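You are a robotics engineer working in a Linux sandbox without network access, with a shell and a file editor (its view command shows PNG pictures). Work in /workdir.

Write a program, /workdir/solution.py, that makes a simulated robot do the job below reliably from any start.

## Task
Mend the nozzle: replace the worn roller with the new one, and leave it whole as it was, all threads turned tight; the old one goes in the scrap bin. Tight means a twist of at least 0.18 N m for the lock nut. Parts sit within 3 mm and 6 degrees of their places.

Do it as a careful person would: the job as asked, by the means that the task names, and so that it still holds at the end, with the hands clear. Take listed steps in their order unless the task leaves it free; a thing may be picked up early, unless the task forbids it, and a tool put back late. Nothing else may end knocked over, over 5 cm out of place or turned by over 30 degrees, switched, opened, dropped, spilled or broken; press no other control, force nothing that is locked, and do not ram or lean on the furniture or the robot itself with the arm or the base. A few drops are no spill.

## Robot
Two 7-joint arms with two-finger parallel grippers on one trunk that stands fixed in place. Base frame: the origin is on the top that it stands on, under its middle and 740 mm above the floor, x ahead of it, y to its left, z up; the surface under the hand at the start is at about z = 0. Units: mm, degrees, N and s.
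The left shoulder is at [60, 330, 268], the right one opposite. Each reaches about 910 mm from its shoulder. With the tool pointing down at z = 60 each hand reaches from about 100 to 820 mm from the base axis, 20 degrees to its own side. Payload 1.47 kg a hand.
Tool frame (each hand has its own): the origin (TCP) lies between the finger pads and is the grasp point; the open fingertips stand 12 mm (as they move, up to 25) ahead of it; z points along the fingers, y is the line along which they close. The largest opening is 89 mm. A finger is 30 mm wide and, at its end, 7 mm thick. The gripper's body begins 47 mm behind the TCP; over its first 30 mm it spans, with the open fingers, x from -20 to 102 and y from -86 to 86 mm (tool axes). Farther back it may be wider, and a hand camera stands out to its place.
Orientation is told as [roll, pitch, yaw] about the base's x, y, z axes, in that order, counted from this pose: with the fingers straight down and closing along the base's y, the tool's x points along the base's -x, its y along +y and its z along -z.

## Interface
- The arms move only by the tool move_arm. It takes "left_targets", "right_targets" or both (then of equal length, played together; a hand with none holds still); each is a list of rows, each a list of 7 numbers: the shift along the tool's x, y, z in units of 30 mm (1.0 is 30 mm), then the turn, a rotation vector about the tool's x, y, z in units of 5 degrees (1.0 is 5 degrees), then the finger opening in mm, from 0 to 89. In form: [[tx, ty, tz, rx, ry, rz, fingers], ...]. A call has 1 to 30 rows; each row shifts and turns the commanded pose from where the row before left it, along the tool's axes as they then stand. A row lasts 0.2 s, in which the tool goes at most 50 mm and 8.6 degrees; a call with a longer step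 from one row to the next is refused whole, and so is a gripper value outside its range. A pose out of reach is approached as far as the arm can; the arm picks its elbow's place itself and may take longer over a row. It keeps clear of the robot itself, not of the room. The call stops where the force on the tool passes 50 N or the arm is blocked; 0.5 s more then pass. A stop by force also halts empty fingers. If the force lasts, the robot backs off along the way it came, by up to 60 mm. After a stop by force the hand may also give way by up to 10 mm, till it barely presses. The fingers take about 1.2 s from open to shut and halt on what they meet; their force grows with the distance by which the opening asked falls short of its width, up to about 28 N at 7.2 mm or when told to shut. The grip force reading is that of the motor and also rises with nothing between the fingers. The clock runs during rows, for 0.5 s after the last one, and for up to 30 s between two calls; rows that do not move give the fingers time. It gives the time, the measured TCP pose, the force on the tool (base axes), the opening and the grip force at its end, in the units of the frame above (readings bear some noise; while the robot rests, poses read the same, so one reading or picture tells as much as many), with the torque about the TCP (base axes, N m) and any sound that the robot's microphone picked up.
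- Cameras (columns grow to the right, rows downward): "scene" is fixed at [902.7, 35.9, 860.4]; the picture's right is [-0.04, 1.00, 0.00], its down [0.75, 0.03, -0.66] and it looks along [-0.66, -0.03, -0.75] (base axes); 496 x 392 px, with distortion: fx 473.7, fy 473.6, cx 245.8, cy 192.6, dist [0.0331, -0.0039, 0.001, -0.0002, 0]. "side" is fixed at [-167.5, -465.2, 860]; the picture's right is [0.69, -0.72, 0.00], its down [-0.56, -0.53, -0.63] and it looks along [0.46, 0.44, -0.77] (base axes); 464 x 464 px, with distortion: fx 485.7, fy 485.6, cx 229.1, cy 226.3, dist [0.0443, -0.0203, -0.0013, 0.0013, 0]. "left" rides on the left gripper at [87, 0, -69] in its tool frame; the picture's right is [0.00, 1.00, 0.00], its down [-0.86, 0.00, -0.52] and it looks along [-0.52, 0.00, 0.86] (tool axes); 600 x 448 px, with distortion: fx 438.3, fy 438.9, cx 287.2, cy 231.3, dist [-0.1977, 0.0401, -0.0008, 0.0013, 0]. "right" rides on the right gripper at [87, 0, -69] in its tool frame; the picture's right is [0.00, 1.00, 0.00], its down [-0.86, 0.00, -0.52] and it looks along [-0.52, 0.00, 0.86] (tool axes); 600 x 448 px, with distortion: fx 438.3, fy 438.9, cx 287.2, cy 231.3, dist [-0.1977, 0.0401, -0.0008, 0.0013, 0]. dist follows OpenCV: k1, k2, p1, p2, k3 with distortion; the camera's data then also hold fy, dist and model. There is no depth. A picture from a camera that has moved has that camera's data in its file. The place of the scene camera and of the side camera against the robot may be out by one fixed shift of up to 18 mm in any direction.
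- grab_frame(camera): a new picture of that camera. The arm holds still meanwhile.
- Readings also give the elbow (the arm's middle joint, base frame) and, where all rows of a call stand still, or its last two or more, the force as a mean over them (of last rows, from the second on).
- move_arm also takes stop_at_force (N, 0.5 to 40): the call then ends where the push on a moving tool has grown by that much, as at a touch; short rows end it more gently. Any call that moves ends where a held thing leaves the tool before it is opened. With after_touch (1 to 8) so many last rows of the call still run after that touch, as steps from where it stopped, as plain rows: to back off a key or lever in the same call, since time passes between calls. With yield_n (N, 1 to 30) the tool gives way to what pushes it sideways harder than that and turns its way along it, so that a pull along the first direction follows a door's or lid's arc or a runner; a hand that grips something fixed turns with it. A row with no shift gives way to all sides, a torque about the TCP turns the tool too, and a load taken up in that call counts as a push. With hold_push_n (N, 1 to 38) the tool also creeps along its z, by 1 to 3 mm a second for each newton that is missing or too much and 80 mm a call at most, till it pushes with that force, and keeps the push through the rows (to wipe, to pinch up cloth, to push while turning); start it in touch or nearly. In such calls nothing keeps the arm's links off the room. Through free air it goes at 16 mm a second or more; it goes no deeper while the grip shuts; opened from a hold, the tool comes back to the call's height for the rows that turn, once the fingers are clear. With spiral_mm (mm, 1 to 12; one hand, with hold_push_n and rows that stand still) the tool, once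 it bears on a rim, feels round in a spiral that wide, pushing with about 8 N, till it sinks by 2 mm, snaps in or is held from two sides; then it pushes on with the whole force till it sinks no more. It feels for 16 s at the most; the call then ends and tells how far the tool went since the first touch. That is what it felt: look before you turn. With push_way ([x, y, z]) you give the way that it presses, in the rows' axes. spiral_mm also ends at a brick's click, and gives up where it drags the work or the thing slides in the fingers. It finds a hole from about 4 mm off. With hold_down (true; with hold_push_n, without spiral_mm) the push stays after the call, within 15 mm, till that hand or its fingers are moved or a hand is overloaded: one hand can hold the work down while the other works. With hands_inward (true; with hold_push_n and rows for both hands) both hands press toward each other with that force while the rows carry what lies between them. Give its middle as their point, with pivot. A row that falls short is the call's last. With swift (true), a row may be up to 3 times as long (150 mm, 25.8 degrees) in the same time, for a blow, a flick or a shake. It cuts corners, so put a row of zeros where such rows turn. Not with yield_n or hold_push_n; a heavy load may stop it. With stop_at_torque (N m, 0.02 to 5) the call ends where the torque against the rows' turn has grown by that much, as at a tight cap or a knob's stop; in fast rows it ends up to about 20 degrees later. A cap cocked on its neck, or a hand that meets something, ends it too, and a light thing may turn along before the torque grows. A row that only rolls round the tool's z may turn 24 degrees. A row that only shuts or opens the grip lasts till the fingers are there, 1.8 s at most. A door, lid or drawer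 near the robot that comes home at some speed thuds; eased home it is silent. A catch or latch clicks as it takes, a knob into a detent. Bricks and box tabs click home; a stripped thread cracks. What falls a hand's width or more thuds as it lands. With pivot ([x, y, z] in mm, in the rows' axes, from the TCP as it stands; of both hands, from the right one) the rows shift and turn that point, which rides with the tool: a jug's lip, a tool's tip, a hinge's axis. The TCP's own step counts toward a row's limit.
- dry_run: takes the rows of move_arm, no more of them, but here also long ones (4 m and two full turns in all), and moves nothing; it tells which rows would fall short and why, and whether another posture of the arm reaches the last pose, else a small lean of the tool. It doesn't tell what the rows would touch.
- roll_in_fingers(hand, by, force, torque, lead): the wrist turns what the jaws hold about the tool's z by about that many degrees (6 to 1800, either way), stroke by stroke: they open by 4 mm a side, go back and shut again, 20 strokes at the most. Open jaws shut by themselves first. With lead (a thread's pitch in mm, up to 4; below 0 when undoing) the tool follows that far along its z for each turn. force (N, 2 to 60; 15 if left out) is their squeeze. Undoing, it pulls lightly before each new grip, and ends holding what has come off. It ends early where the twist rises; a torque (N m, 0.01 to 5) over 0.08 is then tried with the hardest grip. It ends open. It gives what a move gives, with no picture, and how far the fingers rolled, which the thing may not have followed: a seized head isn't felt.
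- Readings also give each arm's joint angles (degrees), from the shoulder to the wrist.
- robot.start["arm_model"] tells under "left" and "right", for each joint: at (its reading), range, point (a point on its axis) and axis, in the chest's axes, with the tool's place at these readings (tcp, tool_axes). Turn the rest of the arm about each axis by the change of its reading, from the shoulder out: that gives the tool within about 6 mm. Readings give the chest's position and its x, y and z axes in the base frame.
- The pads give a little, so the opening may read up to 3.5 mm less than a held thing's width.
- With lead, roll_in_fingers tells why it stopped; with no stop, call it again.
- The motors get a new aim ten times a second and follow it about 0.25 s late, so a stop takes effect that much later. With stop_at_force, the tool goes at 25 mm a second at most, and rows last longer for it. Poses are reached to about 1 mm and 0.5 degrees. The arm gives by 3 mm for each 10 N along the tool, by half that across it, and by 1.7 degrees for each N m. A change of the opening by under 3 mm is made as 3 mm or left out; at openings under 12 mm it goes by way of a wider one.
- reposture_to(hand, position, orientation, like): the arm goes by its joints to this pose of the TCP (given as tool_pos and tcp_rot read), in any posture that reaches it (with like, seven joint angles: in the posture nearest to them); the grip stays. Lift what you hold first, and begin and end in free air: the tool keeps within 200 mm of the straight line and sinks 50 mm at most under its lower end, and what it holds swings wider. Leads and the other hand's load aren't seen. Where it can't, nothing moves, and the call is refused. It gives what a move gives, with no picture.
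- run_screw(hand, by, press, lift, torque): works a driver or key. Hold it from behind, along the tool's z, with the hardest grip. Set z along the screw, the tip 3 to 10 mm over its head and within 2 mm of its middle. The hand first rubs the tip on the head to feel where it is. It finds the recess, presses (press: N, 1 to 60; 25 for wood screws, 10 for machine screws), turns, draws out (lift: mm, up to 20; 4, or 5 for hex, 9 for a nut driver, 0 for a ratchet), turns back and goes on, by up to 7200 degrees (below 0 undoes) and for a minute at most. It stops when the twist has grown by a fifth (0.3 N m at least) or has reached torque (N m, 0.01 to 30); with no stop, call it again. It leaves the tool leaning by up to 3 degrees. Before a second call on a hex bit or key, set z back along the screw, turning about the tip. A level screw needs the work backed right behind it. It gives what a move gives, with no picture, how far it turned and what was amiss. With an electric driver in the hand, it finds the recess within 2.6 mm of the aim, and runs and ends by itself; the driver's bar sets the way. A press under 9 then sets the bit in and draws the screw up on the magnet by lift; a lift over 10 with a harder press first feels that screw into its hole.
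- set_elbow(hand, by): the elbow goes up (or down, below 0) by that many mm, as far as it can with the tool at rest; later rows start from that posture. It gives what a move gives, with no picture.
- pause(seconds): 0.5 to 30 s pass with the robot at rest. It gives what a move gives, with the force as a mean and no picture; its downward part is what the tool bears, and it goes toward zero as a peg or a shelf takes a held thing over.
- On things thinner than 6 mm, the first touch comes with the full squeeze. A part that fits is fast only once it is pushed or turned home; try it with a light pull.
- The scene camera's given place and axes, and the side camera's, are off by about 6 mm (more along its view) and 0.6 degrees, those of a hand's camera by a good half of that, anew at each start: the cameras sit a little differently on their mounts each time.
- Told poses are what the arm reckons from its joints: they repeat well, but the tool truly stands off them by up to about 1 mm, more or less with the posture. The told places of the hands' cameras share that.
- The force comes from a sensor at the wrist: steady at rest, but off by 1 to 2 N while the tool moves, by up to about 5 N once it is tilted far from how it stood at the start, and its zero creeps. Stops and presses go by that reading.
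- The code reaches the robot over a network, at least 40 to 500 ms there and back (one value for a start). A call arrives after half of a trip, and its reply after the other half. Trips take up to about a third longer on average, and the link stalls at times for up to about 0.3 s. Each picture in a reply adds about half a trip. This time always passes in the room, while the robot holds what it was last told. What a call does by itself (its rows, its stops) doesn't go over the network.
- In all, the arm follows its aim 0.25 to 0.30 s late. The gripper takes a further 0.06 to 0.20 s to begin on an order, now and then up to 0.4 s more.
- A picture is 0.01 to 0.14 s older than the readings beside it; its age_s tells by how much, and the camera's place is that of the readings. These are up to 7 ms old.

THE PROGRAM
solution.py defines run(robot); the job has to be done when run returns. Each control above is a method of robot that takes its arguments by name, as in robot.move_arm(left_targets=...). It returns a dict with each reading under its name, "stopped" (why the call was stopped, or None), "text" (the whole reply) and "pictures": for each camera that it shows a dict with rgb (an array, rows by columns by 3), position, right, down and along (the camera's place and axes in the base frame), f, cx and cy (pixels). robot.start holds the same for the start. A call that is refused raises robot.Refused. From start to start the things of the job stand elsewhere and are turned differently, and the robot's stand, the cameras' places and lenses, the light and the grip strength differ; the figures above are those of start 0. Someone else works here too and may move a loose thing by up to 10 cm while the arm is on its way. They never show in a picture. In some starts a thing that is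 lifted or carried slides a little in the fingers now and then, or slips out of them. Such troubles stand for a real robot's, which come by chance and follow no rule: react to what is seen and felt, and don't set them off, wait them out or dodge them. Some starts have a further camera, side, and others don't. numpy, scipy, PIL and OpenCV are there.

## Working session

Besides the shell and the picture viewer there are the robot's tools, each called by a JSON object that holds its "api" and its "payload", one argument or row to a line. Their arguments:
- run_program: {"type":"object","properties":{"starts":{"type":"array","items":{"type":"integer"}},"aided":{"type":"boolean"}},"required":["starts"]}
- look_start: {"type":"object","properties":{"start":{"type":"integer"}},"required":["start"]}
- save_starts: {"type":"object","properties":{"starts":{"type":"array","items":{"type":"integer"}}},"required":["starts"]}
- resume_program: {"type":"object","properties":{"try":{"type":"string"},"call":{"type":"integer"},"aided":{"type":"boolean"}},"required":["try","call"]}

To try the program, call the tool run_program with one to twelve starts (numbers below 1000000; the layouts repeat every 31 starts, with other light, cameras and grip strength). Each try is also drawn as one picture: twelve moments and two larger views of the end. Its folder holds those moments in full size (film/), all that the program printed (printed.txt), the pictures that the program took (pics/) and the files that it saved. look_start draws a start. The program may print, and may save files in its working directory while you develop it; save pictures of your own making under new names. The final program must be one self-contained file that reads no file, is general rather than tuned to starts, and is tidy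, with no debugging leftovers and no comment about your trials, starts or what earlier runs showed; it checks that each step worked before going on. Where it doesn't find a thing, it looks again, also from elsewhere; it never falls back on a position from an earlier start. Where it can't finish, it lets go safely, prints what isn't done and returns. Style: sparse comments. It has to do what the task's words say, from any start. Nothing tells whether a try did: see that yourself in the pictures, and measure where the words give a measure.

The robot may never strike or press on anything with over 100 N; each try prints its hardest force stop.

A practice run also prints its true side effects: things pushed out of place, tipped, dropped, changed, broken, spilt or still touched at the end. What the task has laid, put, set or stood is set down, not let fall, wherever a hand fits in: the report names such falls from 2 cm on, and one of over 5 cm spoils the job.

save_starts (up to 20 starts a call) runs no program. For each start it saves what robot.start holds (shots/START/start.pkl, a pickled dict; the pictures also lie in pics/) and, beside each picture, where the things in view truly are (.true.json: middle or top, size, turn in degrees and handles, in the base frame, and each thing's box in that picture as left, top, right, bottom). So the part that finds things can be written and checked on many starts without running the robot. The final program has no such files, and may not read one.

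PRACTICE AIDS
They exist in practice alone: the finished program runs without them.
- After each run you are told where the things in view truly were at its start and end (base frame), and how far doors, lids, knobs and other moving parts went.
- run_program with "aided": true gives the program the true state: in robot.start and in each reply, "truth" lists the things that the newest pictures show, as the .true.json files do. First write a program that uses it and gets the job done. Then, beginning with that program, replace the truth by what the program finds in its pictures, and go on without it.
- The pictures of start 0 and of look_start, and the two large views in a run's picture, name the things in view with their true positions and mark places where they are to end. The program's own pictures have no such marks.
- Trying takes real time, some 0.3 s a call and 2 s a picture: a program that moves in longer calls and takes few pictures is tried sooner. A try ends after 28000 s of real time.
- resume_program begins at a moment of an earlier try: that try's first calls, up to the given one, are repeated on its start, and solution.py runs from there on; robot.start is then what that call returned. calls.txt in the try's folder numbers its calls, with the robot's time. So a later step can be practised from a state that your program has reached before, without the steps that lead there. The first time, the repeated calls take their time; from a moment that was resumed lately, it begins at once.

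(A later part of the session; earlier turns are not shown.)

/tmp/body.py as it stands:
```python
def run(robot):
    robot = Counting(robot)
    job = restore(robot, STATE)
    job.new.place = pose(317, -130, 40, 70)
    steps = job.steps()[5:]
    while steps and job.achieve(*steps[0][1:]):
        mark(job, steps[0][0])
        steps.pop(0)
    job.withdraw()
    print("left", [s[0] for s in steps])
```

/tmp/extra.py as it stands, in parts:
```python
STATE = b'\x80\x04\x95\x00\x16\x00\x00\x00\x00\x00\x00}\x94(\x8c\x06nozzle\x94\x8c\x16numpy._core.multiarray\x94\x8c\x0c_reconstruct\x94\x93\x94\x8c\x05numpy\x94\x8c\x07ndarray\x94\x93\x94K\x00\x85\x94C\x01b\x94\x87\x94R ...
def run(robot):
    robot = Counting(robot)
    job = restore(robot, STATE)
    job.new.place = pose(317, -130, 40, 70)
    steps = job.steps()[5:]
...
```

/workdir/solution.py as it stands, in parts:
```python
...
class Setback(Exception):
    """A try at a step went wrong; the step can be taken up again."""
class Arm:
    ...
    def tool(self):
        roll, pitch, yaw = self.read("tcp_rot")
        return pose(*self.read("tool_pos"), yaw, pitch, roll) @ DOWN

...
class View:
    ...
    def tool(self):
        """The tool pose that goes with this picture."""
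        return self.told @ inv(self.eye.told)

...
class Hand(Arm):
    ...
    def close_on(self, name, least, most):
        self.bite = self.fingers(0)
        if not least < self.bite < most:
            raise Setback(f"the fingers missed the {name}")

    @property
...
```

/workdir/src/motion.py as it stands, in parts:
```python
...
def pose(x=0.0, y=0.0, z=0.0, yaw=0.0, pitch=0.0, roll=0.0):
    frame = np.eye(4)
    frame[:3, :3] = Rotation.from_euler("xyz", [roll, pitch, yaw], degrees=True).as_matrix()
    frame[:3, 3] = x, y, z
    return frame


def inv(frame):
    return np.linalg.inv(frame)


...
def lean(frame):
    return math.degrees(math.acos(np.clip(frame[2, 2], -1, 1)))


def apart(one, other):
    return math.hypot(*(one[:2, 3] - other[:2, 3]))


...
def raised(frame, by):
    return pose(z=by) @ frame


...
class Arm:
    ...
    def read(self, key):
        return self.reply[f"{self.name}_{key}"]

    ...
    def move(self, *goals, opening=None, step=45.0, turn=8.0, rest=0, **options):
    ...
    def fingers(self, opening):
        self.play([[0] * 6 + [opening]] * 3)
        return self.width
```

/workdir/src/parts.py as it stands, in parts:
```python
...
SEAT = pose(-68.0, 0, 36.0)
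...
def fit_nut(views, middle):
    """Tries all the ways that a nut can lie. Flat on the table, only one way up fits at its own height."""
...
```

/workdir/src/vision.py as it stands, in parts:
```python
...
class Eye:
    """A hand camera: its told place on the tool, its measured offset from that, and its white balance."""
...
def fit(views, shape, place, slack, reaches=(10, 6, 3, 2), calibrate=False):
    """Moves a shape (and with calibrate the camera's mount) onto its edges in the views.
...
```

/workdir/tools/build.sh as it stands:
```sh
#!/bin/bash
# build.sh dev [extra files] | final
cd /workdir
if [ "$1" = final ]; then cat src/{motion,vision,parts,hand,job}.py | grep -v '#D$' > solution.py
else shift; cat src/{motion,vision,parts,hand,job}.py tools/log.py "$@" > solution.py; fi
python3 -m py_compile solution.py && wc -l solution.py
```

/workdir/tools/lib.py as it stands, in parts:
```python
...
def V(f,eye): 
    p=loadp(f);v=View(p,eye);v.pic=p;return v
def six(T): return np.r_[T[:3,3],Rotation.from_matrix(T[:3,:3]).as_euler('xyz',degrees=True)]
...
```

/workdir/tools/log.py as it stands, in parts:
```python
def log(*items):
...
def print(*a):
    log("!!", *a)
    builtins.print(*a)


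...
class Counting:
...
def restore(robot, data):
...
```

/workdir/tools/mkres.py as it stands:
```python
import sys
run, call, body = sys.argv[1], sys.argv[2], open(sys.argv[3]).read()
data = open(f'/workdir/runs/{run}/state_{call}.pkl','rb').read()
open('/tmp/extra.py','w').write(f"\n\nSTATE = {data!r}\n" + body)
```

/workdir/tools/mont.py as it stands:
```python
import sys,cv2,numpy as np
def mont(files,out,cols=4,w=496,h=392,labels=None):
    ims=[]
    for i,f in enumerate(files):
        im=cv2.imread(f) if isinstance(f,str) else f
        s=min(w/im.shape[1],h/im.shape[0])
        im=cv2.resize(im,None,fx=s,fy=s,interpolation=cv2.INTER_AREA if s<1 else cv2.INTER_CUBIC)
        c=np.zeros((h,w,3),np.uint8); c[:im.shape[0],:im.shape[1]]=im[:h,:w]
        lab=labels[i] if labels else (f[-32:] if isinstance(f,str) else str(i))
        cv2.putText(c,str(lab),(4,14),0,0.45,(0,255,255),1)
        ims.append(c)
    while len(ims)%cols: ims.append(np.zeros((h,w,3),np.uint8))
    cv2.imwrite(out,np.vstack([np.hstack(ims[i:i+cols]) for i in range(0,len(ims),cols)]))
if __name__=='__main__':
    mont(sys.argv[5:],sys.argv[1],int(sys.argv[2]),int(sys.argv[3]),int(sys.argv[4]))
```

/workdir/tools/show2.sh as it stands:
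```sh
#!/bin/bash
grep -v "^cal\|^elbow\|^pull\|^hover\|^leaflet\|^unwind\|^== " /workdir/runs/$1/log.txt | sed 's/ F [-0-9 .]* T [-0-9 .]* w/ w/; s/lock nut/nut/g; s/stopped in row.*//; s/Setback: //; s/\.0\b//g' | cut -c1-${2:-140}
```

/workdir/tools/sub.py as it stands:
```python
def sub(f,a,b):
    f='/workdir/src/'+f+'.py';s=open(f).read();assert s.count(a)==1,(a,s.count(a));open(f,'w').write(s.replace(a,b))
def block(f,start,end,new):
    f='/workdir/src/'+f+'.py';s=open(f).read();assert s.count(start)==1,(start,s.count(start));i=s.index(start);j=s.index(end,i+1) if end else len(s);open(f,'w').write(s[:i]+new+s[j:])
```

{"api": "resume_program", "payload": {
  "try": "043_start76",
  "call": 298
}}

```text
start 76: the program ran to its end; ended at 2068 s after 923 calls; force stops 0; side effects: none; picture: runs/044_start76/film.png
truly, at the start (base frame, mm): new roller middle [312.0, -261.0, 22.0], turned -39.0 degrees; sole plate middle [306.0, 70.0, 45.0], turned -90.0 degrees; lock nut middle [352.0, 146.0, 46.0], turned -90.0 degrees; lock nut middle [352.0, -6.0, 46.0], turned -90.0 degrees; worn roller middle [284.0, 70.0, 36.0], turned -90.0 degrees; scrap bin top [265.0, 395.0, 8.0], turned -90.0 degrees; leaflet middle [604.0, 14.0, 133.0], turned -95.0 degrees; turbo nozzle middle [339.0, 70.0, 31.0], turned -90.0 degrees; scrap bin middle [265.0, 395.0, 35.0], turned -90.0 degrees
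truly, at the end (base frame, mm): new roller middle [336.0, -126.0, 20.0], turned -16.0 degrees; sole plate middle [143.0, 72.0, 11.0], turned -90.0 degrees; lock nut middle [384.0, 257.0, 9.0], turned -60.0 degrees; lock nut middle [323.0, -88.0, 10.0], turned -84.0 degrees; worn roller middle [266.0, 395.0, 28.0], turned 90.0 degrees; scrap bin top [265.0, 395.0, 8.0], turned -90.0 degrees; scrap bin middle [265.0, 395.0, 35.0], turned -90.0 degrees
Setback: the open nozzle is not to be seen.
Setback: the open nozzle is not to be seen.
Setback: the open nozzle is not to be seen.
Setback: the open nozzle is not to be seen.
Setback: the open nozzle is not to be seen.
Setback: the open nozzle is not to be seen.
Setback: the open nozzle is not to be seen.
Setback: the open nozzle is not to be seen.
Setback: the open nozzle is not to be seen.
Setback: the open nozzle is not to be seen.
Setback: the open nozzle is not to be seen.
Setback: the open nozzle is not to be seen.
Setback: the open nozzle is not to be seen.
Setback: the open nozzle is not to be seen.
Setback: the open nozzle is not to be seen.
Setback: the open nozzle is not to be seen.
Setback: the open nozzle is not to be seen.
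Setback: the open nozzle is not to be seen.
Setback: the open nozzle is not to be seen.
Setback: the open nozzle is not to be seen.
Setback: the open nozzle is not to be seen.
Setback: the open nozzle is not to be seen.
Setback: the open nozzle is not to be seen.
Setback: the open nozzle is not to be seen.
Setback: the open nozzle is not to be seen.
Setback: the open nozzle is not to be seen.
Setback: the open nozzle is not to be seen.
Setback: the open nozzle is not to be seen.
Setback: the open nozzle is not to be seen.
Setback: the open nozzle is not to be seen.
Setback: the open nozzle is not to be seen.
Setback: the open nozzle is not to be seen.
Setback: the open nozzle is not to be seen.
Setback: the open nozzle is not to be seen.
Setback: the open nozzle is not to be seen.
Setback: the open nozzle is not to be seen.
Setback: the open nozzle is not to be seen.
Setback: the open nozzle is not to be seen.
Setback: the open nozzle is not to be seen.
Setback: the open nozzle is not to be seen.
Setback: the open nozzle is not to be seen.
Setback: the open nozzle is not to be seen.
Setback: the open nozzle is not to be seen.
Setback: the open nozzle is not to be seen.
Setback: the open nozzle is not to be seen.
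Setback: the open nozzle is not to be seen.
Setback: the open nozzle is not to be seen.
Setback: the open nozzle is not to be seen.
Setback: the open nozzle is not to be seen.
Setback: the open nozzle is not to be seen.
Setback: the open nozzle is not to be seen.
Setback: the open nozzle is not to be seen.
Setback: the open nozzle is not to be seen.
Setback: the open nozzle is not to be seen.
Setback: the open nozzle is not to be seen.
Setback: the open nozzle is not to be seen.
```

```bash
cd /workdir; awk '$2>498 && $2<516' runs/043_start76/calls.txt; python3 tools/mkres.py 043_start76 235 /tmp/body.py && tools/build.sh dev /tmp/extra.py
```

```text
248 499.3 s move_arm
249 500.9 s move_arm
250 504.7 s move_arm
251 505.5 s move_arm
252 507.4 s move_arm
253 509.0 s move_arm
254 510.0 s move_arm
255 511.9 s move_arm
256 512.0 s grab_frame
257 514.3 s move_arm
258 514.4 s grab_frame
1576 solution.py
```

{"api": "resume_program", "payload": {
  "try": "043_start76",
  "call": 254
}}

```text
start 76: the program ran to its end; ended at 1178 s after 324 calls; force stops 1, the hardest at 77 N; side effects: none; picture: runs/045_start76/film.png
truly, at the start (base frame, mm): new roller middle [312.0, -261.0, 22.0], turned -39.0 degrees; sole plate middle [306.0, 70.0, 45.0], turned -90.0 degrees; lock nut middle [352.0, 146.0, 46.0], turned -90.0 degrees; lock nut middle [352.0, -6.0, 46.0], turned -90.0 degrees; worn roller middle [284.0, 70.0, 36.0], turned -90.0 degrees; scrap bin top [265.0, 395.0, 8.0], turned -90.0 degrees; leaflet middle [604.0, 14.0, 133.0], turned -95.0 degrees; turbo nozzle middle [339.0, 70.0, 31.0], turned -90.0 degrees; scrap bin middle [265.0, 395.0, 35.0], turned -90.0 degrees
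truly, at the end (base frame, mm): new roller middle [283.0, 71.0, 36.0], turned 90.0 degrees; sole plate middle [305.0, 72.0, 45.0], turned -90.0 degrees; lock nut middle [351.0, 147.0, 46.0], turned -136.0 degrees; lock nut middle [351.0, -5.0, 46.0], turned -41.0 degrees; worn roller middle [266.0, 395.0, 28.0], turned 90.0 degrees; scrap bin top [265.0, 395.0, 8.0], turned -90.0 degrees; scrap bin middle [265.0, 395.0, 35.0], turned -90.0 degrees
Setback: the lock nut is caught.
left []
```

```bash
cd /workdir; tools/build.sh final; tools/show2.sh 045_start76 | head -50
```

```text
1470 solution.py
loc new roller <336.3 -125.3 19.5 / 0.3 0 73.6> 0.75
roll -1.39
shell <351.7 72 -0 / 0 -0 0.6> 1
pick new roller [r t527 p 365.2 -134.1 34.9 w51.7] 34.49
grip <-0 -29.6 15.7 / -180 -0.2 -90>
held new roller <0.8 -0.2 -0.7 / -3.9 0 0> 0.69
low end 0.22 [r t542 p 284.3 103.4 86.2 w39.5]
pushed 5.5 [r t550 p 284.1 97.7 87.3 w39.5]
level [r t552 p 284.1 100.2 75.5 w39.5]
down [r t553 p 284.1 100.3 70 w39.5]
loc new roller <285.4 69.6 35.6 / 0.4 0 0.1> 0.77
loc sole plate <189.7 72.7 -34.5 / 0 -0 0.1> 1
shell <352.9 69.4 -0 / 0 -0 0.3> 1
pick sole plate [l t588 p 189.5 72.7 30.5 w17.7] 30.05
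held sole plate <-0.7 -1.1 0.8 / 0 0 0.1> 0.85
plate 11.85 [l t600 p 354.4 70 76.9 w14.1 STOP]
slide 8.25 [l t602 p 354.3 69.4 73.3 w14.1]
loc sole plate <353.4 69 0.9 / -0.2 0 0.5> 1
loc nut <324.9 -87.2 12.8 / -3.7 45.6 -0.4> 0.98
fetch 45.72 <325.7 -96.5 31.9 / -0 -18 94.7> 36 -6.51
pick nut [r t638 p 326.5 -96.4 32.9 w35.9] 31.86
!! the nut is caught.
park nut 4.43 [r t663 p 305.9 -123.1 38.1 w11.6 STOP] <304 -108 13.2 / 0 -13 -90> 35.77 (25.3 -4.2 4 162.9 87 30.9 -34.2)
loc nut <305.9 -105.1 12.3 / -12.7 44.2 44.9> 1
fetch 45.63 <301.7 -113.4 31.9 / -0 -18 62.9> 36 -12.95
pick nut [l t691 p 301.9 -114.1 32.7 w35.9] 31.87
park nut 0.03 [l t714 p 337 -167.4 32.7 w25.6 STOP] <328 -168 12.8 / 0 -46 0> 17.4 (42.5 41.6 16.7 92.3 4 57.4 53.5)
loc nut <327.9 -166.6 12.3 / -2.2 45.4 180> 1
fetch 45.46 <318.5 -167.1 31.9 / 0 -18 3.1> 36 -14.94
pick nut [r t745 p 318.3 -167.2 32.8 w36.5] 31.88
park nut -0.03 [r t767 p 332.4 -176.6 32.7 w25.3 STOP] <332 -168 12.1 / 0 0 -90> 27.5 (93.6 -25.2 -84 168.2 11.7 9.7 -92.4)
loc nut <332.3 -168.7 12 / -0 -0 0> 0.95
pick nut [r t788 p 332.4 -162.9 33.1 w35.1] 32.05
held nut <1.1 -0.8 -1 / 0 -0.1 -0> 0.68
stud (-1 0.6) 0.98
set 3.85 [r t801 p 353.4 0.6 79.9 w25.3 STOP]
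spiral -0.2 [r t819 p 353 2.2 75.9 w25.3]
rebased [r t821 p 352.6 2 76.9 w31.2]
twists 12 -0.01 (9.8 18 17.6 15.7 23.2 12.9 16.2 15.3 26.9)
loc nut <351.2 -5.8 48.1 / -1.3 -0.5 0> 0.97
loc nut <384.2 257.1 11.8 / -0 -0 0> 0.92
pick nut [l t987 p 381.5 261.7 32.6 w35.9] 31.85
held nut <2.1 -0.3 1.7 / -0 -1.7 0> 0.64
stud (0.8 1.9) 0.91
set 4.31 [l t999 p 353.6 153.3 78.6 w25.3 STOP]
spiral -1.91 [l t1004 p 352.7 151 72.4 w25.3 STOP]
twists 5 -0.01 (1 -0.4 0.5 0.6 -0.5 -0.4)
twists 11 0 (4.8 10.9 17.8 19.4 12.7 7.8 20.7 21.7 23.8 23.9 17.8 19.5 9.1 -1.9 15.8 17 12.4 18.5 8.7 9.8 10.2 33.9)
loc nut <352.2 147 49.6 / 1 0.8 0.1> 0.96
!! left []
```

```bash
cd /workdir; awk '$2>625 && $2<672' runs/045_start76/calls.txt; cat runs/045_start76/printed.txt; grep -n -A12 "^fetch 45.72" runs/045_start76/log.txt | cut -c1-220; grep -i -l "force stop\|stopped" runs/045_start76/*; ls runs/045_start76 runs/045_start76/film
```

```text
322 627.7 s move_arm
323 631.1 s move_arm
324 632.0 s move_arm
325 632.0 s grab_frame
326 637.5 s move_arm
327 639.3 s move_arm
328 643.6 s move_arm
329 650.6 s move_arm
330 651.8 s move_arm
331 654.4 s move_arm
332 656.2 s move_arm
333 657.0 s move_arm
334 663.4 s move_arm
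335 664.8 s move_arm
336 666.0 s move_arm
337 669.0 s move_arm
338 671.0 s move_arm
339 671.0 s grab_frame
Setback: the lock nut is caught.
left []
25:fetch 45.72 <325.7 -96.5 31.9 / -0 -18 94.7> 36 -6.51
26-hover lock nut (-0.1 0.1 -0.5) 1
27-pick lock nut [r t638 p 326.5 -96.4 32.9 F 0 0 -0 T -0.04 0.02 0 w35.9] 31.86
28-!! Setback: the lock nut is caught.
29-park lock nut 4.43 [r t663 p 305.9 -123.1 38.1 F -0 -0 2 T -0.05 -0.01 -0.02 w11.6 STOP] <304 -108 13.2 / 0 -13 -90> 35.77 (25.3 -4.2 4 162.9 87 30.9 -34.2)
30-loc lock nut <305.9 -105.1 12.3 / -12.7 44.2 44.9> 1
31-fetch 45.63 <301.7 -113.4 31.9 / -0 -18 62.9> 36 -12.95
32-elbow [l t615 p 300 495.9 349.9 F 0 -0 0 T 0.07 0.04 -0.01 w88.3] (-95.1 506.1 450.9) (40.4 -59.5 -39.9 125.4 -34.6 104.1 7.6)
33-hover lock nut (-0.2 -0.6 0.3) 0.73
34-pick lock nut [l t691 p 301.9 -114.1 32.7 F 1 -1 1 T 0.05 0.13 0.03 w35.9] 31.87
35-park lock nut 0.03 [l t714 p 337 -167.4 32.7 F 1 -0 1 T 0.09 0.09 -0.05 w25.6 STOP] <328 -168 12.8 / 0 -46 0> 17.4 (42.5 41.6 16.7 92.3 4 57.4 53.5)
36-loc lock nut <327.9 -166.6 12.3 / -2.2 45.4 180> 1
37-fetch 45.46 <318.5 -167.1 31.9 / 0 -18 3.1> 36 -14.94
runs/045_start76/solution.py
runs/045_start76:
calls.txt
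film
film.png
log.txt
pics
printed.txt
solution.py
state_214.pkl
state_323.pkl
state_35.pkl
state_62.pkl

runs/045_start76/film:
00_0s.png
01_37s.png
02_82s.png
03_136s.png
04_193s.png
05_279s.png
06_385s.png
07_533s.png
08_700s.png
09_867s.png
10_1014s.png
11_1178s.pnggrep: runs/045_start76/film: Is a directory
grep: runs/045_start76/pics: Is a directory
```

```bash
cd /workdir; cat > /tmp/body.py <<'E'
def run(robot):
    robot = Counting(robot)
    builtins.print("start", robot.start["text"][:500])
    job = restore(robot, STATE)
    hand = job.hands["right"]
    hand.opening = 36
    def show(tag):
        builtins.print(tag, hand.reply["stopped"], hand.read("tool_pos"), hand.force, hand.width, hand.read("grasp_force"))
    hand.fingers(0); show("closed")
    hand.reply = robot.pause(seconds=3); show("paused")
    robot.grab_frame(camera="right")
    hand.move(raised(hand.aim, 78), step=5, stop_at_force=3.5); show("lifted")
    robot.grab_frame(camera="right")
E
python3 tools/mkres.py 045_start76 62 /tmp/body.py && tools/build.sh dev /tmp/extra.py
```

```text
1579 solution.py
```

{"api": "resume_program", "payload": {
  "try": "045_start76",
  "call": 326
}}

```text
start 76: the program ran to its end; ended at 643 s after 8 calls; force stops 1, the hardest at 73 N; side effects: tn lock1 is still touched; picture: runs/046_start76/film.png
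truly, at the start (base frame, mm): new roller middle [312.0, -261.0, 22.0], turned -39.0 degrees; sole plate middle [306.0, 70.0, 45.0], turned -90.0 degrees; lock nut middle [352.0, 146.0, 46.0], turned -90.0 degrees; lock nut middle [352.0, -6.0, 46.0], turned -90.0 degrees; worn roller middle [284.0, 70.0, 36.0], turned -90.0 degrees; scrap bin top [265.0, 395.0, 8.0], turned -90.0 degrees; leaflet middle [604.0, 14.0, 133.0], turned -95.0 degrees; turbo nozzle middle [339.0, 70.0, 31.0], turned -90.0 degrees; scrap bin middle [265.0, 395.0, 35.0], turned -90.0 degrees
truly, at the end (base frame, mm): new roller middle [285.0, 68.0, 52.0], turned 91.0 degrees; sole plate middle [307.0, 72.0, 60.0], turned -89.0 degrees; lock nut middle [384.0, 257.0, 9.0], turned -60.0 degrees; lock nut middle [324.0, -87.0, 13.0], turned -89.0 degrees; worn roller middle [266.0, 395.0, 28.0], turned 90.0 degrees; scrap bin top [265.0, 395.0, 8.0], turned -90.0 degrees; turbo nozzle middle [339.0, 71.0, 31.0], turned -89.0 degrees; leaflet middle [604.0, 14.0, 133.0], turned -95.0 degrees; scrap bin middle [265.0, 395.0, 35.0], turned -90.0 degrees
start t: 635.0
left_tool_pos: [300.8, 495.1, 370.2]
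left_tcp_rot: [0.0, 0.0, 179.8]
left_ft_force: [0.9, -0.4, 0.4]
left_torque: [0.05, 0.13, -0.01]
left_grip_width: 88.3
left_grasp_force: 0.0
left_joint angles: [43.1, -59.0, -39.0, 121.6, -34.4, 107.3, 8.7]
left_elbow: [-85.1, 511.2, 454.0]
right_tool_pos: [323.8, -96.2, 33.2]
right_tcp_rot: [0.1, -18.2, 95.0]
right_ft_force: [0.0, 0.6, -0.5]
right_torque: [-0.08, 0.0, 0.0]
right_grip_width: 35.9
right_grasp_force: 0.0
right_joint angles: [0.8, 0.8, 
closed None [325.8, -95.3, 38.0] [-0.68  0.02  6.85] 16.3 28.3
paused None [325.9, -95.3, 38.0] [-1.25 -0.33 11.51] 16.3 28.0
lifted stopped in row 2 (right hand): the force on the tool passed its limit at 73 N (the readings are from after the stop); the commanded pose is now the measured one [325.5, -96.1, 40.4] [-2.8 -1.4  7.2] 13.7 28.0
```

```bash
cd /workdir; tools/build.sh final; ls runs/046_start76/pics; ls runs/045_start76/pics/*.png | sed 's/.*\///' | sort -n | sed -n '12,24p' | xargs
```

```text
1470 solution.py
378_left.json
378_left.png
379_right.json
379_right.png
382_right.json
382_right.png
384_right.json
384_right.png
342_left.png 345_left.png 351_left.png 361_left.png 363_left.png 366_right.png 368_right.png 373_right.png 388_right.png 390_right.png 395_left.png 410_right.png 412_right.png
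```

```bash
cd /workdir; python3 tools/mont.py /tmp/m.png 3 600 448 runs/045_start76/pics/373_right.png runs/046_start76/pics/379_right.png runs/046_start76/pics/382_right.png runs/046_start76/pics/384_right.png runs/045_start76/pics/368_right.png runs/045_start76/pics/388_right.png
```

```text
(no output)
```

View /tmp/m.png

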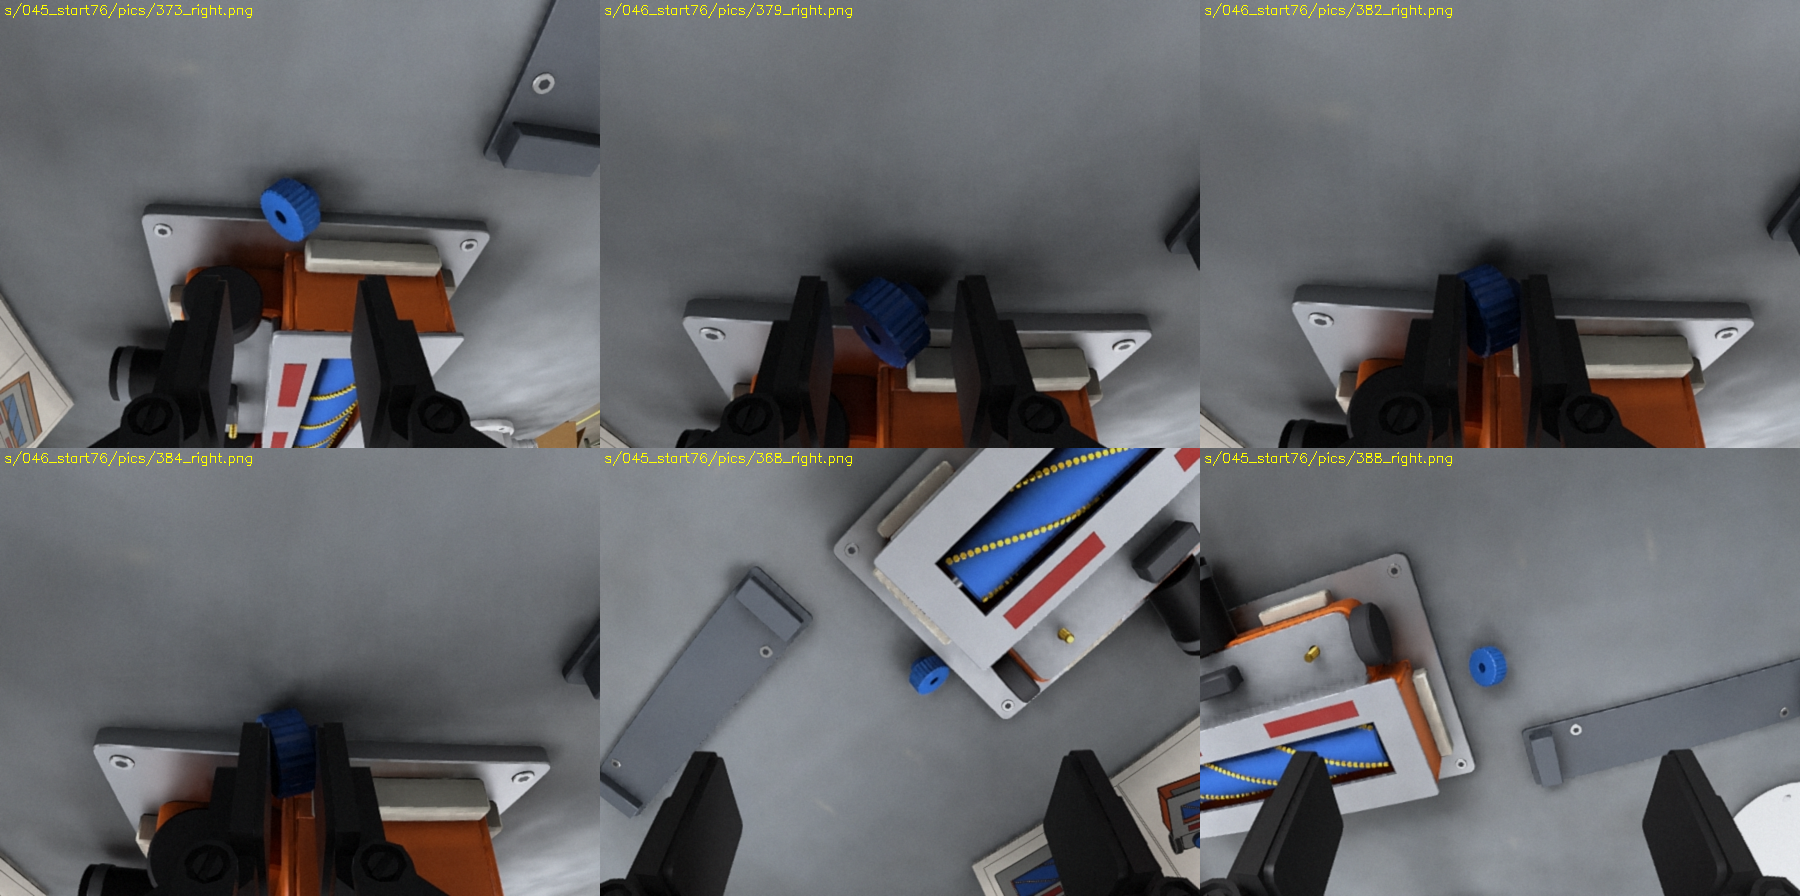

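```bash
cd /workdir; python3 - <<'E'
exec(open('tools/sub.py').read())
sub('hand','''        self.bite = self.fingers(0)
        if not least < self.bite < most:
            raise Setback(f"the fingers missed the {name}")
''','''        height = self.tool[2, 3]
        self.bite = self.fingers(0)
        if not least < self.bite < most:
            raise Setback(f"the fingers missed the {name}")
        if self.tool[2, 3] > height + 3.5:
            raise Setback(f"the {name} is wedged under the fingers")
''')
E
tools/build.sh final; python3 tools/lint.py | grep -v comment; cp solution.py tools/final_b.py
```

```text
1473 solution.py
unused local held_plate_shape {'_camera'}
unused def run
unused attrs set()
```

{"api": "run_program", "payload": {
  "starts": [77,82,83,84,85,86,88,90,91,92,107,102]
}}

```text
start 77: the program ran to its end; ended at 900 s after 450 calls; force stops 0; side effects: none; picture: runs/047_start77/film.png
truly, at the start (base frame, mm): new roller middle [266.0, -304.0, 20.0], turned 85.0 degrees; sole plate middle [306.0, 70.0, 45.0], turned -90.0 degrees; lock nut middle [352.0, 146.0, 46.0], turned -90.0 degrees; lock nut middle [352.0, -6.0, 46.0], turned -90.0 degrees; worn roller middle [284.0, 70.0, 36.0], turned -90.0 degrees; scrap bin top [265.0, 395.0, 8.0], turned -90.0 degrees; leaflet middle [571.0, 87.0, 133.0], turned -92.0 degrees; turbo nozzle middle [339.0, 70.0, 31.0], turned -90.0 degrees; scrap bin middle [265.0, 395.0, 35.0], turned -90.0 degrees
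truly, at the end (base frame, mm): new roller middle [283.0, 71.0, 36.0], turned 90.0 degrees; sole plate middle [305.0, 71.0, 45.0], turned -90.0 degrees; lock nut middle [351.0, 147.0, 46.0], turned 164.0 degrees; lock nut middle [351.0, -5.0, 46.0], turned -110.0 degrees; worn roller middle [266.0, 393.0, 28.0], turned 90.0 degrees; scrap bin top [265.0, 395.0, 8.0], turned -90.0 degrees; scrap bin middle [265.0, 395.0, 35.0], turned -90.0 degrees
The nozzle is mended.

start 82: the program ran to its end; ended at 1003 s after 496 calls; force stops 0; side effects: none; picture: runs/047_start82/film.png
truly, at the start (base frame, mm): new roller middle [339.0, -344.0, 22.0], turned 21.0 degrees; sole plate middle [306.0, -130.0, 45.0], turned -90.0 degrees; lock nut middle [352.0, -54.0, 46.0], turned -90.0 degrees; lock nut middle [352.0, -206.0, 46.0], turned -90.0 degrees; worn roller middle [284.0, -130.0, 36.0], turned -90.0 degrees; scrap bin top [265.0, 195.0, 8.0], turned -90.0 degrees; leaflet middle [600.0, -107.0, 133.0], turned -85.0 degrees; turbo nozzle middle [339.0, -130.0, 31.0], turned -90.0 degrees; scrap bin middle [265.0, 195.0, 35.0], turned -90.0 degrees
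truly, at the end (base frame, mm): new roller middle [283.0, -129.0, 36.0], turned -90.0 degrees; sole plate middle [305.0, -129.0, 45.0], turned -90.0 degrees; lock nut middle [351.0, -53.0, 46.0], turned 172.0 degrees; lock nut middle [351.0, -205.0, 46.0], turned 41.0 degrees; worn roller middle [266.0, 198.0, 28.0], turned -90.0 degrees; scrap bin top [265.0, 195.0, 8.0], turned -90.0 degrees; scrap bin middle [265.0, 195.0, 35.0], turned -90.0 degrees
The nozzle is mended.

start 83: the program ran to its end; ended at 1013 s after 525 calls; force stops 0; side effects: none; picture: runs/047_start83/film.png
truly, at the start (base frame, mm): new roller middle [295.0, -324.0, 23.0], turned -150.0 degrees; sole plate middle [306.0, -30.0, 45.0], turned -90.0 degrees; lock nut middle [352.0, 46.0, 46.0], turned -90.0 degrees; lock nut middle [352.0, -106.0, 46.0], turned -90.0 degrees; worn roller middle [284.0, -30.0, 36.0], turned -90.0 degrees; scrap bin top [265.0, 295.0, 8.0], turned -90.0 degrees; leaflet middle [580.0, 48.0, 133.0], turned -85.0 degrees; scrap bin middle [265.0, 295.0, 35.0], turned -90.0 degrees; turbo nozzle middle [338.0, -30.0, 31.0], turned -90.0 degrees
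truly, at the end (base frame, mm): new roller middle [285.0, -30.0, 36.0], turned -90.0 degrees; sole plate middle [305.0, -30.0, 45.0], turned -91.0 degrees; lock nut middle [353.0, 45.0, 46.0], turned 118.0 degrees; lock nut middle [351.0, -107.0, 46.0], turned 49.0 degrees; worn roller middle [268.0, 296.0, 28.0], turned -90.0 degrees; scrap bin top [265.0, 295.0, 8.0], turned -90.0 degrees; scrap bin middle [265.0, 295.0, 35.0], turned -90.0 degrees
Setback: the fingers missed the lock nut.
The nozzle is mended.

start 84: the program ran to its end; ended at 980 s after 494 calls; force stops 0; side effects: none; picture: runs/047_start84/film.png
truly, at the start (base frame, mm): new roller middle [260.0, -354.0, 23.0], turned 146.0 degrees; sole plate middle [306.0, -80.0, 45.0], turned -90.0 degrees; lock nut middle [352.0, -4.0, 46.0], turned -90.0 degrees; lock nut middle [352.0, -156.0, 46.0], turned -90.0 degrees; worn roller middle [284.0, -80.0, 36.0], turned -90.0 degrees; scrap bin top [265.0, 245.0, 8.0], turned -90.0 degrees; leaflet middle [569.0, -52.0, 133.0], turned -87.0 degrees; turbo nozzle middle [338.0, -80.0, 31.0], turned -90.0 degrees; scrap bin middle [265.0, 245.0, 35.0], turned -90.0 degrees
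truly, at the end (base frame, mm): new roller middle [283.0, -79.0, 36.0], turned -90.0 degrees; sole plate middle [304.0, -79.0, 45.0], turned -90.0 degrees; lock nut middle [351.0, -3.0, 46.0], turned 64.0 degrees; lock nut middle [351.0, -155.0, 46.0], turned 61.0 degrees; worn roller middle [265.0, 246.0, 28.0], turned -90.0 degrees; scrap bin top [265.0, 245.0, 8.0], turned -90.0 degrees; scrap bin middle [265.0, 245.0, 35.0], turned -90.0 degrees
The nozzle is mended.

start 85: the program ran to its end; ended at 1006 s after 474 calls; force stops 0; side effects: none; picture: runs/047_start85/film.png
truly, at the start (base frame, mm): new roller middle [284.0, -301.0, 23.0], turned 142.0 degrees; sole plate middle [306.0, 20.0, 45.0], turned -90.0 degrees; lock nut middle [352.0, 96.0, 46.0], turned -90.0 degrees; lock nut middle [352.0, -56.0, 46.0], turned -90.0 degrees; worn roller middle [284.0, 20.0, 36.0], turned -90.0 degrees; leaflet middle [606.0, 123.0, 133.0], turned -100.0 degrees; scrap bin middle [265.0, 345.0, 35.0], turned -90.0 degrees; turbo nozzle middle [339.0, 20.0, 31.0], turned -90.0 degrees
truly, at the end (base frame, mm): new roller middle [283.0, 21.0, 36.0], turned -90.0 degrees; sole plate middle [305.0, 21.0, 45.0], turned -90.0 degrees; lock nut middle [351.0, 96.0, 46.0], turned -107.0 degrees; lock nut middle [351.0, -56.0, 46.0], turned 59.0 degrees; worn roller middle [266.0, 342.0, 28.0], turned 90.0 degrees; scrap bin top [265.0, 345.0, 8.0], turned -90.0 degrees; scrap bin middle [265.0, 345.0, 35.0], turned -90.0 degrees
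The nozzle is mended.

start 86: the program ran to its end; ended at 923 s after 478 calls; force stops 0; side effects: none; picture: runs/047_start86/film.png
truly, at the start (base frame, mm): new roller middle [258.0, -277.0, 24.0], turned 180.0 degrees; sole plate middle [306.0, -30.0, 45.0], turned -90.0 degrees; lock nut middle [352.0, 46.0, 46.0], turned -90.0 degrees; lock nut middle [352.0, -106.0, 46.0], turned -90.0 degrees; worn roller middle [284.0, -30.0, 36.0], turned -90.0 degrees; scrap bin top [265.0, 295.0, 8.0], turned -90.0 degrees; leaflet middle [581.0, -65.0, 133.0], turned -83.0 degrees; turbo nozzle middle [338.0, -30.0, 31.0], turned -90.0 degrees; scrap bin middle [265.0, 295.0, 35.0], turned -90.0 degrees
truly, at the end (base frame, mm): new roller middle [283.0, -30.0, 36.0], turned -90.0 degrees; sole plate middle [305.0, -29.0, 45.0], turned -90.0 degrees; lock nut middle [351.0, 46.0, 46.0], turned 70.0 degrees; lock nut middle [351.0, -106.0, 46.0], turned 21.0 degrees; worn roller middle [267.0, 297.0, 28.0], turned -90.0 degrees; scrap bin top [265.0, 295.0, 8.0], turned -90.0 degrees; scrap bin middle [265.0, 295.0, 35.0], turned -90.0 degrees
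The nozzle is mended.

start 88: the program ran to its end; ended at 1190 s after 565 calls; force stops 0; side effects: none; picture: runs/047_start88/film.png
truly, at the start (base frame, mm): new roller middle [278.0, -144.0, 20.0], turned 177.0 degrees; sole plate middle [306.0, 20.0, 45.0], turned -90.0 degrees; lock nut middle [352.0, 96.0, 46.0], turned -90.0 degrees; lock nut middle [352.0, -56.0, 46.0], turned -90.0 degrees; worn roller middle [284.0, 20.0, 36.0], turned -90.0 degrees; scrap bin top [265.0, 345.0, 8.0], turned -90.0 degrees; leaflet middle [579.0, 69.0, 133.0], turned -89.0 degrees; turbo nozzle middle [339.0, 20.0, 31.0], turned -90.0 degrees; scrap bin middle [265.0, 345.0, 35.0], turned -90.0 degrees
truly, at the end (base frame, mm): new roller middle [284.0, 21.0, 36.0], turned -90.0 degrees; sole plate middle [306.0, 21.0, 45.0], turned -90.0 degrees; lock nut middle [351.0, 97.0, 46.0], turned 176.0 degrees; lock nut middle [352.0, -55.0, 46.0], turned -148.0 degrees; worn roller middle [267.0, 344.0, 28.0], turned 90.0 degrees; scrap bin top [265.0, 345.0, 8.0], turned -90.0 degrees; scrap bin middle [265.0, 345.0, 35.0], turned -90.0 degrees
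The nozzle is mended.

start 90: the program ran to its end; ended at 1053 s after 520 calls; force stops 0; side effects: none; picture: runs/047_start90/film.png
truly, at the start (base frame, mm): new roller middle [276.0, -304.0, 23.0], turned 34.0 degrees; sole plate middle [306.0, -30.0, 45.0], turned -90.0 degrees; lock nut middle [352.0, 46.0, 46.0], turned -90.0 degrees; lock nut middle [352.0, -106.0, 46.0], turned -90.0 degrees; worn roller middle [284.0, -30.0, 36.0], turned -90.0 degrees; scrap bin top [265.0, 295.0, 8.0], turned -90.0 degrees; leaflet middle [558.0, -100.0, 133.0], turned -91.0 degrees; turbo nozzle middle [338.0, -30.0, 31.0], turned -90.0 degrees; scrap bin middle [265.0, 295.0, 35.0], turned -90.0 degrees
truly, at the end (base frame, mm): new roller middle [284.0, -29.0, 36.0], turned -90.0 degrees; sole plate middle [304.0, -29.0, 45.0], turned -90.0 degrees; lock nut middle [351.0, 47.0, 46.0], turned 66.0 degrees; lock nut middle [351.0, -105.0, 46.0], turned 46.0 degrees; worn roller middle [266.0, 295.0, 28.0], turned -90.0 degrees; scrap bin top [265.0, 295.0, 8.0], turned -90.0 degrees; scrap bin middle [265.0, 295.0, 35.0], turned -90.0 degrees
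Setback: the new roller is caught.
The nozzle is mended.

start 91: the program ran to its end; ended at 1003 s after 493 calls; force stops 0; side effects: none; picture: runs/047_start91/film.png
truly, at the start (base frame, mm): new roller middle [366.0, -347.0, 20.0], turned 114.0 degrees; sole plate middle [306.0, -30.0, 45.0], turned -90.0 degrees; lock nut middle [352.0, 46.0, 46.0], turned -90.0 degrees; lock nut middle [352.0, -106.0, 46.0], turned -90.0 degrees; worn roller middle [284.0, -30.0, 36.0], turned -90.0 degrees; scrap bin top [265.0, 295.0, 8.0], turned -90.0 degrees; turbo nozzle middle [338.0, -30.0, 31.0], turned -90.0 degrees; leaflet middle [584.0, -39.0, 133.0], turned -81.0 degrees; scrap bin middle [265.0, 295.0, 35.0], turned -90.0 degrees
truly, at the end (base frame, mm): new roller middle [283.0, -29.0, 36.0], turned -90.0 degrees; sole plate middle [305.0, -30.0, 45.0], turned -90.0 degrees; lock nut middle [351.0, 46.0, 46.0], turned 69.0 degrees; lock nut middle [351.0, -106.0, 46.0], turned 84.0 degrees; worn roller middle [266.0, 294.0, 28.0], turned -90.0 degrees; scrap bin top [265.0, 295.0, 8.0], turned -90.0 degrees; scrap bin middle [265.0, 295.0, 35.0], turned -90.0 degrees
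The nozzle is mended.

start 92: the program ran to its end; ended at 1204 s after 525 calls; force stops 0; side effects: none; picture: runs/047_start92/film.png
truly, at the start (base frame, mm): new roller middle [200.0, -184.0, 24.0], turned 164.0 degrees; sole plate middle [306.0, 70.0, 45.0], turned -90.0 degrees; lock nut middle [352.0, 146.0, 46.0], turned -90.0 degrees; lock nut middle [352.0, -6.0, 46.0], turned -90.0 degrees; worn roller middle [284.0, 70.0, 36.0], turned -90.0 degrees; scrap bin top [265.0, 395.0, 8.0], turned -90.0 degrees; leaflet middle [599.0, 7.0, 133.0], turned -101.0 degrees; scrap bin middle [265.0, 395.0, 35.0], turned -90.0 degrees; turbo nozzle middle [339.0, 70.0, 31.0], turned -90.0 degrees
truly, at the end (base frame, mm): new roller middle [284.0, 70.0, 36.0], turned 90.0 degrees; sole plate middle [305.0, 71.0, 45.0], turned -90.0 degrees; lock nut middle [352.0, 146.0, 46.0], turned 178.0 degrees; lock nut middle [351.0, -6.0, 46.0], turned 65.0 degrees; worn roller middle [265.0, 394.0, 28.0], turned 90.0 degrees; scrap bin top [265.0, 395.0, 8.0], turned -90.0 degrees; scrap bin middle [265.0, 395.0, 35.0], turned -90.0 degrees
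Setback: the fingers can't get at the new roller.
Setback: the lock nut slipped out of the fingers.
The nozzle is mended.

start 107: the program ran to its end; ended at 1257 s after 697 calls; force stops 0; side effects: none; picture: runs/047_start107/film.png
truly, at the start (base frame, mm): new roller middle [312.0, -261.0, 22.0], turned -39.0 degrees; sole plate middle [306.0, 70.0, 45.0], turned -90.0 degrees; lock nut middle [352.0, 146.0, 46.0], turned -90.0 degrees; lock nut middle [352.0, -6.0, 46.0], turned -90.0 degrees; worn roller middle [284.0, 70.0, 36.0], turned -90.0 degrees; scrap bin top [265.0, 395.0, 8.0], turned -90.0 degrees; leaflet middle [604.0, 14.0, 133.0], turned -95.0 degrees; turbo nozzle middle [339.0, 70.0, 31.0], turned -90.0 degrees; scrap bin middle [265.0, 395.0, 35.0], turned -90.0 degrees
truly, at the end (base frame, mm): new roller middle [283.0, 69.0, 36.0], turned 90.0 degrees; sole plate middle [304.0, 69.0, 45.0], turned -90.0 degrees; lock nut middle [385.0, 255.0, 9.0], turned -44.0 degrees; lock nut middle [351.0, -7.0, 46.0], turned -123.0 degrees; worn roller middle [267.0, 392.0, 28.0], turned 90.0 degrees; scrap bin top [265.0, 395.0, 8.0], turned -90.0 degrees; scrap bin middle [265.0, 395.0, 35.0], turned -90.0 degrees
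Setback: the new roller slipped out of the fingers.
Not done: tightening the right lock nut, tightening the left lock nut.

start 102: the program ran to its end; ended at 1093 s after 516 calls; force stops 0; side effects: none; picture: runs/047_start102/film.png
truly, at the start (base frame, mm): new roller middle [298.0, -286.0, 21.0], turned 102.0 degrees; sole plate middle [306.0, 70.0, 45.0], turned -90.0 degrees; lock nut middle [352.0, 146.0, 46.0], turned -90.0 degrees; lock nut middle [352.0, -6.0, 46.0], turned -90.0 degrees; worn roller middle [284.0, 70.0, 36.0], turned -90.0 degrees; scrap bin top [265.0, 395.0, 8.0], turned -90.0 degrees; scrap bin middle [265.0, 395.0, 35.0], turned -90.0 degrees; leaflet middle [581.0, 3.0, 133.0], turned -89.0 degrees; turbo nozzle middle [339.0, 70.0, 31.0], turned -90.0 degrees
truly, at the end (base frame, mm): new roller middle [283.0, 70.0, 36.0], turned -90.0 degrees; sole plate middle [304.0, 70.0, 45.0], turned -90.0 degrees; lock nut middle [351.0, 146.0, 46.0], turned 163.0 degrees; lock nut middle [351.0, -6.0, 46.0], turned 50.0 degrees; worn roller middle [264.0, 396.0, 28.0], turned 90.0 degrees; scrap bin top [265.0, 395.0, 8.0], turned -90.0 degrees; scrap bin middle [265.0, 395.0, 35.0], turned -90.0 degrees
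Setback: it found no way there; nothing moved.
Setback: the fingers can't get at the new roller.
The nozzle is mended.
```

```bash
cd /workdir; grep -h -B1 "^== tightening" runs/04[23]_*/log.txt runs/037_*/log.txt | grep "^loc" | awk '{print $6}' | sort -n | xargs; echo; for r in runs/04[23]_*; do grep "^loc lock nut" $r/log.txt | awk '$6>44 && $6<54 {print $6}' | xargs; done; ls runs/047_start107/pics/*.png | sed 's/.*\///' | sort -n | xargs
```

```text
47 47.1 47.5 47.5 47.7 47.7 47.7 47.8 47.8 47.9 48 48 48 48 48 48.2 48.2 48.3 48.3 48.3 48.3 48.3 48.3 48.3 48.4 48.4 48.5 48.5 48.6 48.6 48.7 48.7 48.7 48.8 48.8 48.8 48.8 48.8 48.8 48.8 48.8 48.9 48.9 48.9 49 49 49.1 49.1 49.1 49.2 49.2 49.3 49.3 49.3 49.3 49.4 49.5 49.5 49.5 49.5 49.5 49.8 49.8 49.9 50.1 50.1 50.1 50.2

50.2 49.6 50.2 48
48.5 48.1 48.8 48.9
48.8 48.6 48.8 49.1
48.2 48.2 48.8 48.8
49.4 48.9 49.9 48.8
48.1 49.3 47.1 49.3
49 47.1 48.3 48.2
49 50 49.1 49
48.3 48.5 47.9 49.3
48.6 48 48.4 48.5
48.4 47.8 48.3 49.8
48 49.5 49.3 50.9 48.8 49.5
48.6 48.4 48.7 49.2
48.5 49 47.8 49.5
50.2 49.6 48.9 49.5
48.3 47.9 49 48.6
48.6 48.6
47.1 49.3 47.7 50.1
50.2 49.1 48.8 48
48.9 48.8 49.2 49.4
49.8 49.4 49.8 47.7
48.2 47.1 48.6 47.5
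49 48.3 48 48.3
48.6 48.5 48 48
000_left.png 000_right.png 000_scene.png 000_side.png 007_right.png 012_left.png 014_left.png 017_left.png 019_left.png 022_left.png 024_left.png 026_left.png 030_right.png 033_right.png 035_right.png 039_right.png 041_right.png 044_right.png 046_right.png 050_right.png 130_right.png 133_right.png 137_left.png 139_left.png 141_left.png 208_left.png 210_left.png 212_left.png 214_left.png 216_left.png 229_left.png 231_left.png 233_left.png 235_left.png 237_left.png 239_left.png 242_left.png 249_left.png 251_left.png 259_left.png 261_left.png 263_left.png 265_left.png 268_right.png 270_right.png 273_right.png 277_right.png 287_right.png 289_right.png 292_right.png 305_right.png 307_right.png 309_right.png 312_right.png 319_right.png 333_left.png 335_left.png 337_left.png 340_left.png 342_left.png 345_left.png 350_left.png 358_left.png 360_left.png 364_right.png 366_right.png 369_right.png 375_right.png 382_right.png 455_right.png 457_right.png 459_right.png 461_right.png 463_right.png 481_right.png 483_right.png 485_right.png 487_right.png 489_right.png 501_right.png 503_right.png 505_right.png 507_right.png 510_right.png 522_right.png 524_right.png 526_right.png 528_right.png 530_right.png 543_right.png 545_right.png 547_right.png 549_right.png 551_right.png 568_right.png 570_right.png 572_right.png 575_right.png 577_right.png 589_right.png 591_right.png 593_right.png 595_right.png 597_right.png 610_right.png 612_right.png 614_right.png 616_right.png 618_right.png 642_right.png 644_right.png 647_right.png 649_right.png 651_right.png 663_right.png 665_right.png 667_right.png 669_right.png 671_right.png 684_right.png 686_right.png 688_right.png 690_right.png 692_right.png 704_right.png 706_right.png 708_right.png 710_right.png 712_right.png 732_right.png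 734_right.png 736_right.png 738_right.png 740_right.png 752_right.png 754_right.png
```

```bash
cd /workdir; cat > /tmp/a.py <<'E'
exec(open('/workdir/tools/lib.py').read())
def P(l):
    n=[float(x) for x in re.findall(r'-?[\d.]+',l.split('<')[1].split('>')[0])]
    return pose(*n[:3],n[5],n[4],n[3])
R=[];PL=[]
for f in sorted(glob.glob('/workdir/runs/04[23]_*/log.txt')+glob.glob('/workdir/runs/037_*/log.txt')):
    L=open(f).read().split('\n'); noz=None
    for i,l in enumerate(L):
        if l.startswith('shell') or l.startswith('cal'): noz=P(l)
        if l.startswith('== putting in the new'):
            p=P([x for x in L[:i] if x.startswith('loc new')][-1]); d=inv(noz@SEAT)@p
            R.append([*d[:3,3],np.linalg.norm(d[:3,3]),np.degrees(np.arccos(min(abs(d[1,1]),1)))])
        if l.startswith('== putting back'):
            p=P([x for x in L[:i] if x.startswith('loc sole')][-1])
            PL.append([apart(p,noz),p[2,3],lean(p)])
R=np.array(R);PL=np.array(PL)
print(len(R));print(np.sort(R,0)[[0,1,2,17,-3,-2,-1]]);print(np.sort(PL,0)[[0,1,2,17,-3,-2,-1]])
run='/workdir/runs/047_start107'
eye=Eye(); s=V(run+'/pics/007_right.png',eye)
views=[V(run+f'/pics/{n}_right.png',eye) for n in ('030','033','035','039','041')]
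place,score=fit(views,plate_shape,pose(352,70),(10,10,0.01,0.01,0.01,2),(16,10,10,6),True)
print(six(place),score,six(eye.mount))
for a,b in (('044','046'),('455','457'),('459','461'),('481','483'),('485','487'),('501','503'),('505','507'),('522','524'),('526','528')):
    vs=[V(run+f'/pics/{n}_right.png',eye) for n in (a,b)]
    p,s=fit_nut(vs,np.array([351.5,-6.5,50.]));print(a,b,six(p),s)
E
python3 /tmp/a.py
```

```text
35
[[-1.81 -2.64 -1.1   0.45  0.  ]
 [-1.8  -2.07 -1.    0.49  0.1 ]
 [-1.4  -2.06 -1.    0.75  0.1 ]
 [ 0.5  -0.5  -0.3   1.56  0.32]
 [ 1.59  0.76  0.7   2.47  0.73]
 [ 1.6   0.88  1.5   3.18  0.81]
 [ 1.78  2.83  1.5   3.2   0.82]]
[[ 0.14 -1.5   0.  ]
 [ 0.2  -1.4   0.  ]
 [ 0.41 -0.8   0.  ]
 [ 1.    0.1   0.1 ]
 [ 2.47  0.7   0.3 ]
 [ 2.8   1.1   0.3 ]
 [ 2.95  1.4   0.4 ]]
[350.78  69.74   0.    -0.     0.     0.32] 0.9527439024390244 [ 1.18 -2.34 -5.75 -1.07  0.37  0.26]
044 046 [ 351.36   -5.55   54.06 -179.88   46.13    0.39] 0.7803030303030303
455 457 [351.11  -6.75  53.53  -2.78   0.05   1.64] 0.8333333333333334
459 461 [351.08  -6.89  53.23  -2.54  -0.04   1.62] 0.8402777777777778
481 483 [350.79  -6.3   54.07  -1.6    0.34   3.22] 0.8472222222222222
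485 487 [350.71  -6.53  53.07  -2.     0.31   2.38] 0.8541666666666666
501 503 [350.74  -6.82  52.92  -2.73   1.43   2.8 ] 0.9444444444444444
505 507 [350.52  -6.83  52.98  -1.6    1.71   2.39] 0.9513888888888888
522 524 [350.51  -6.57  53.51  -2.06   1.27   2.67] 0.9375
526 528 [350.58  -6.61  53.38  -1.94   1.41   2.7 ] 0.9583333333333334
```

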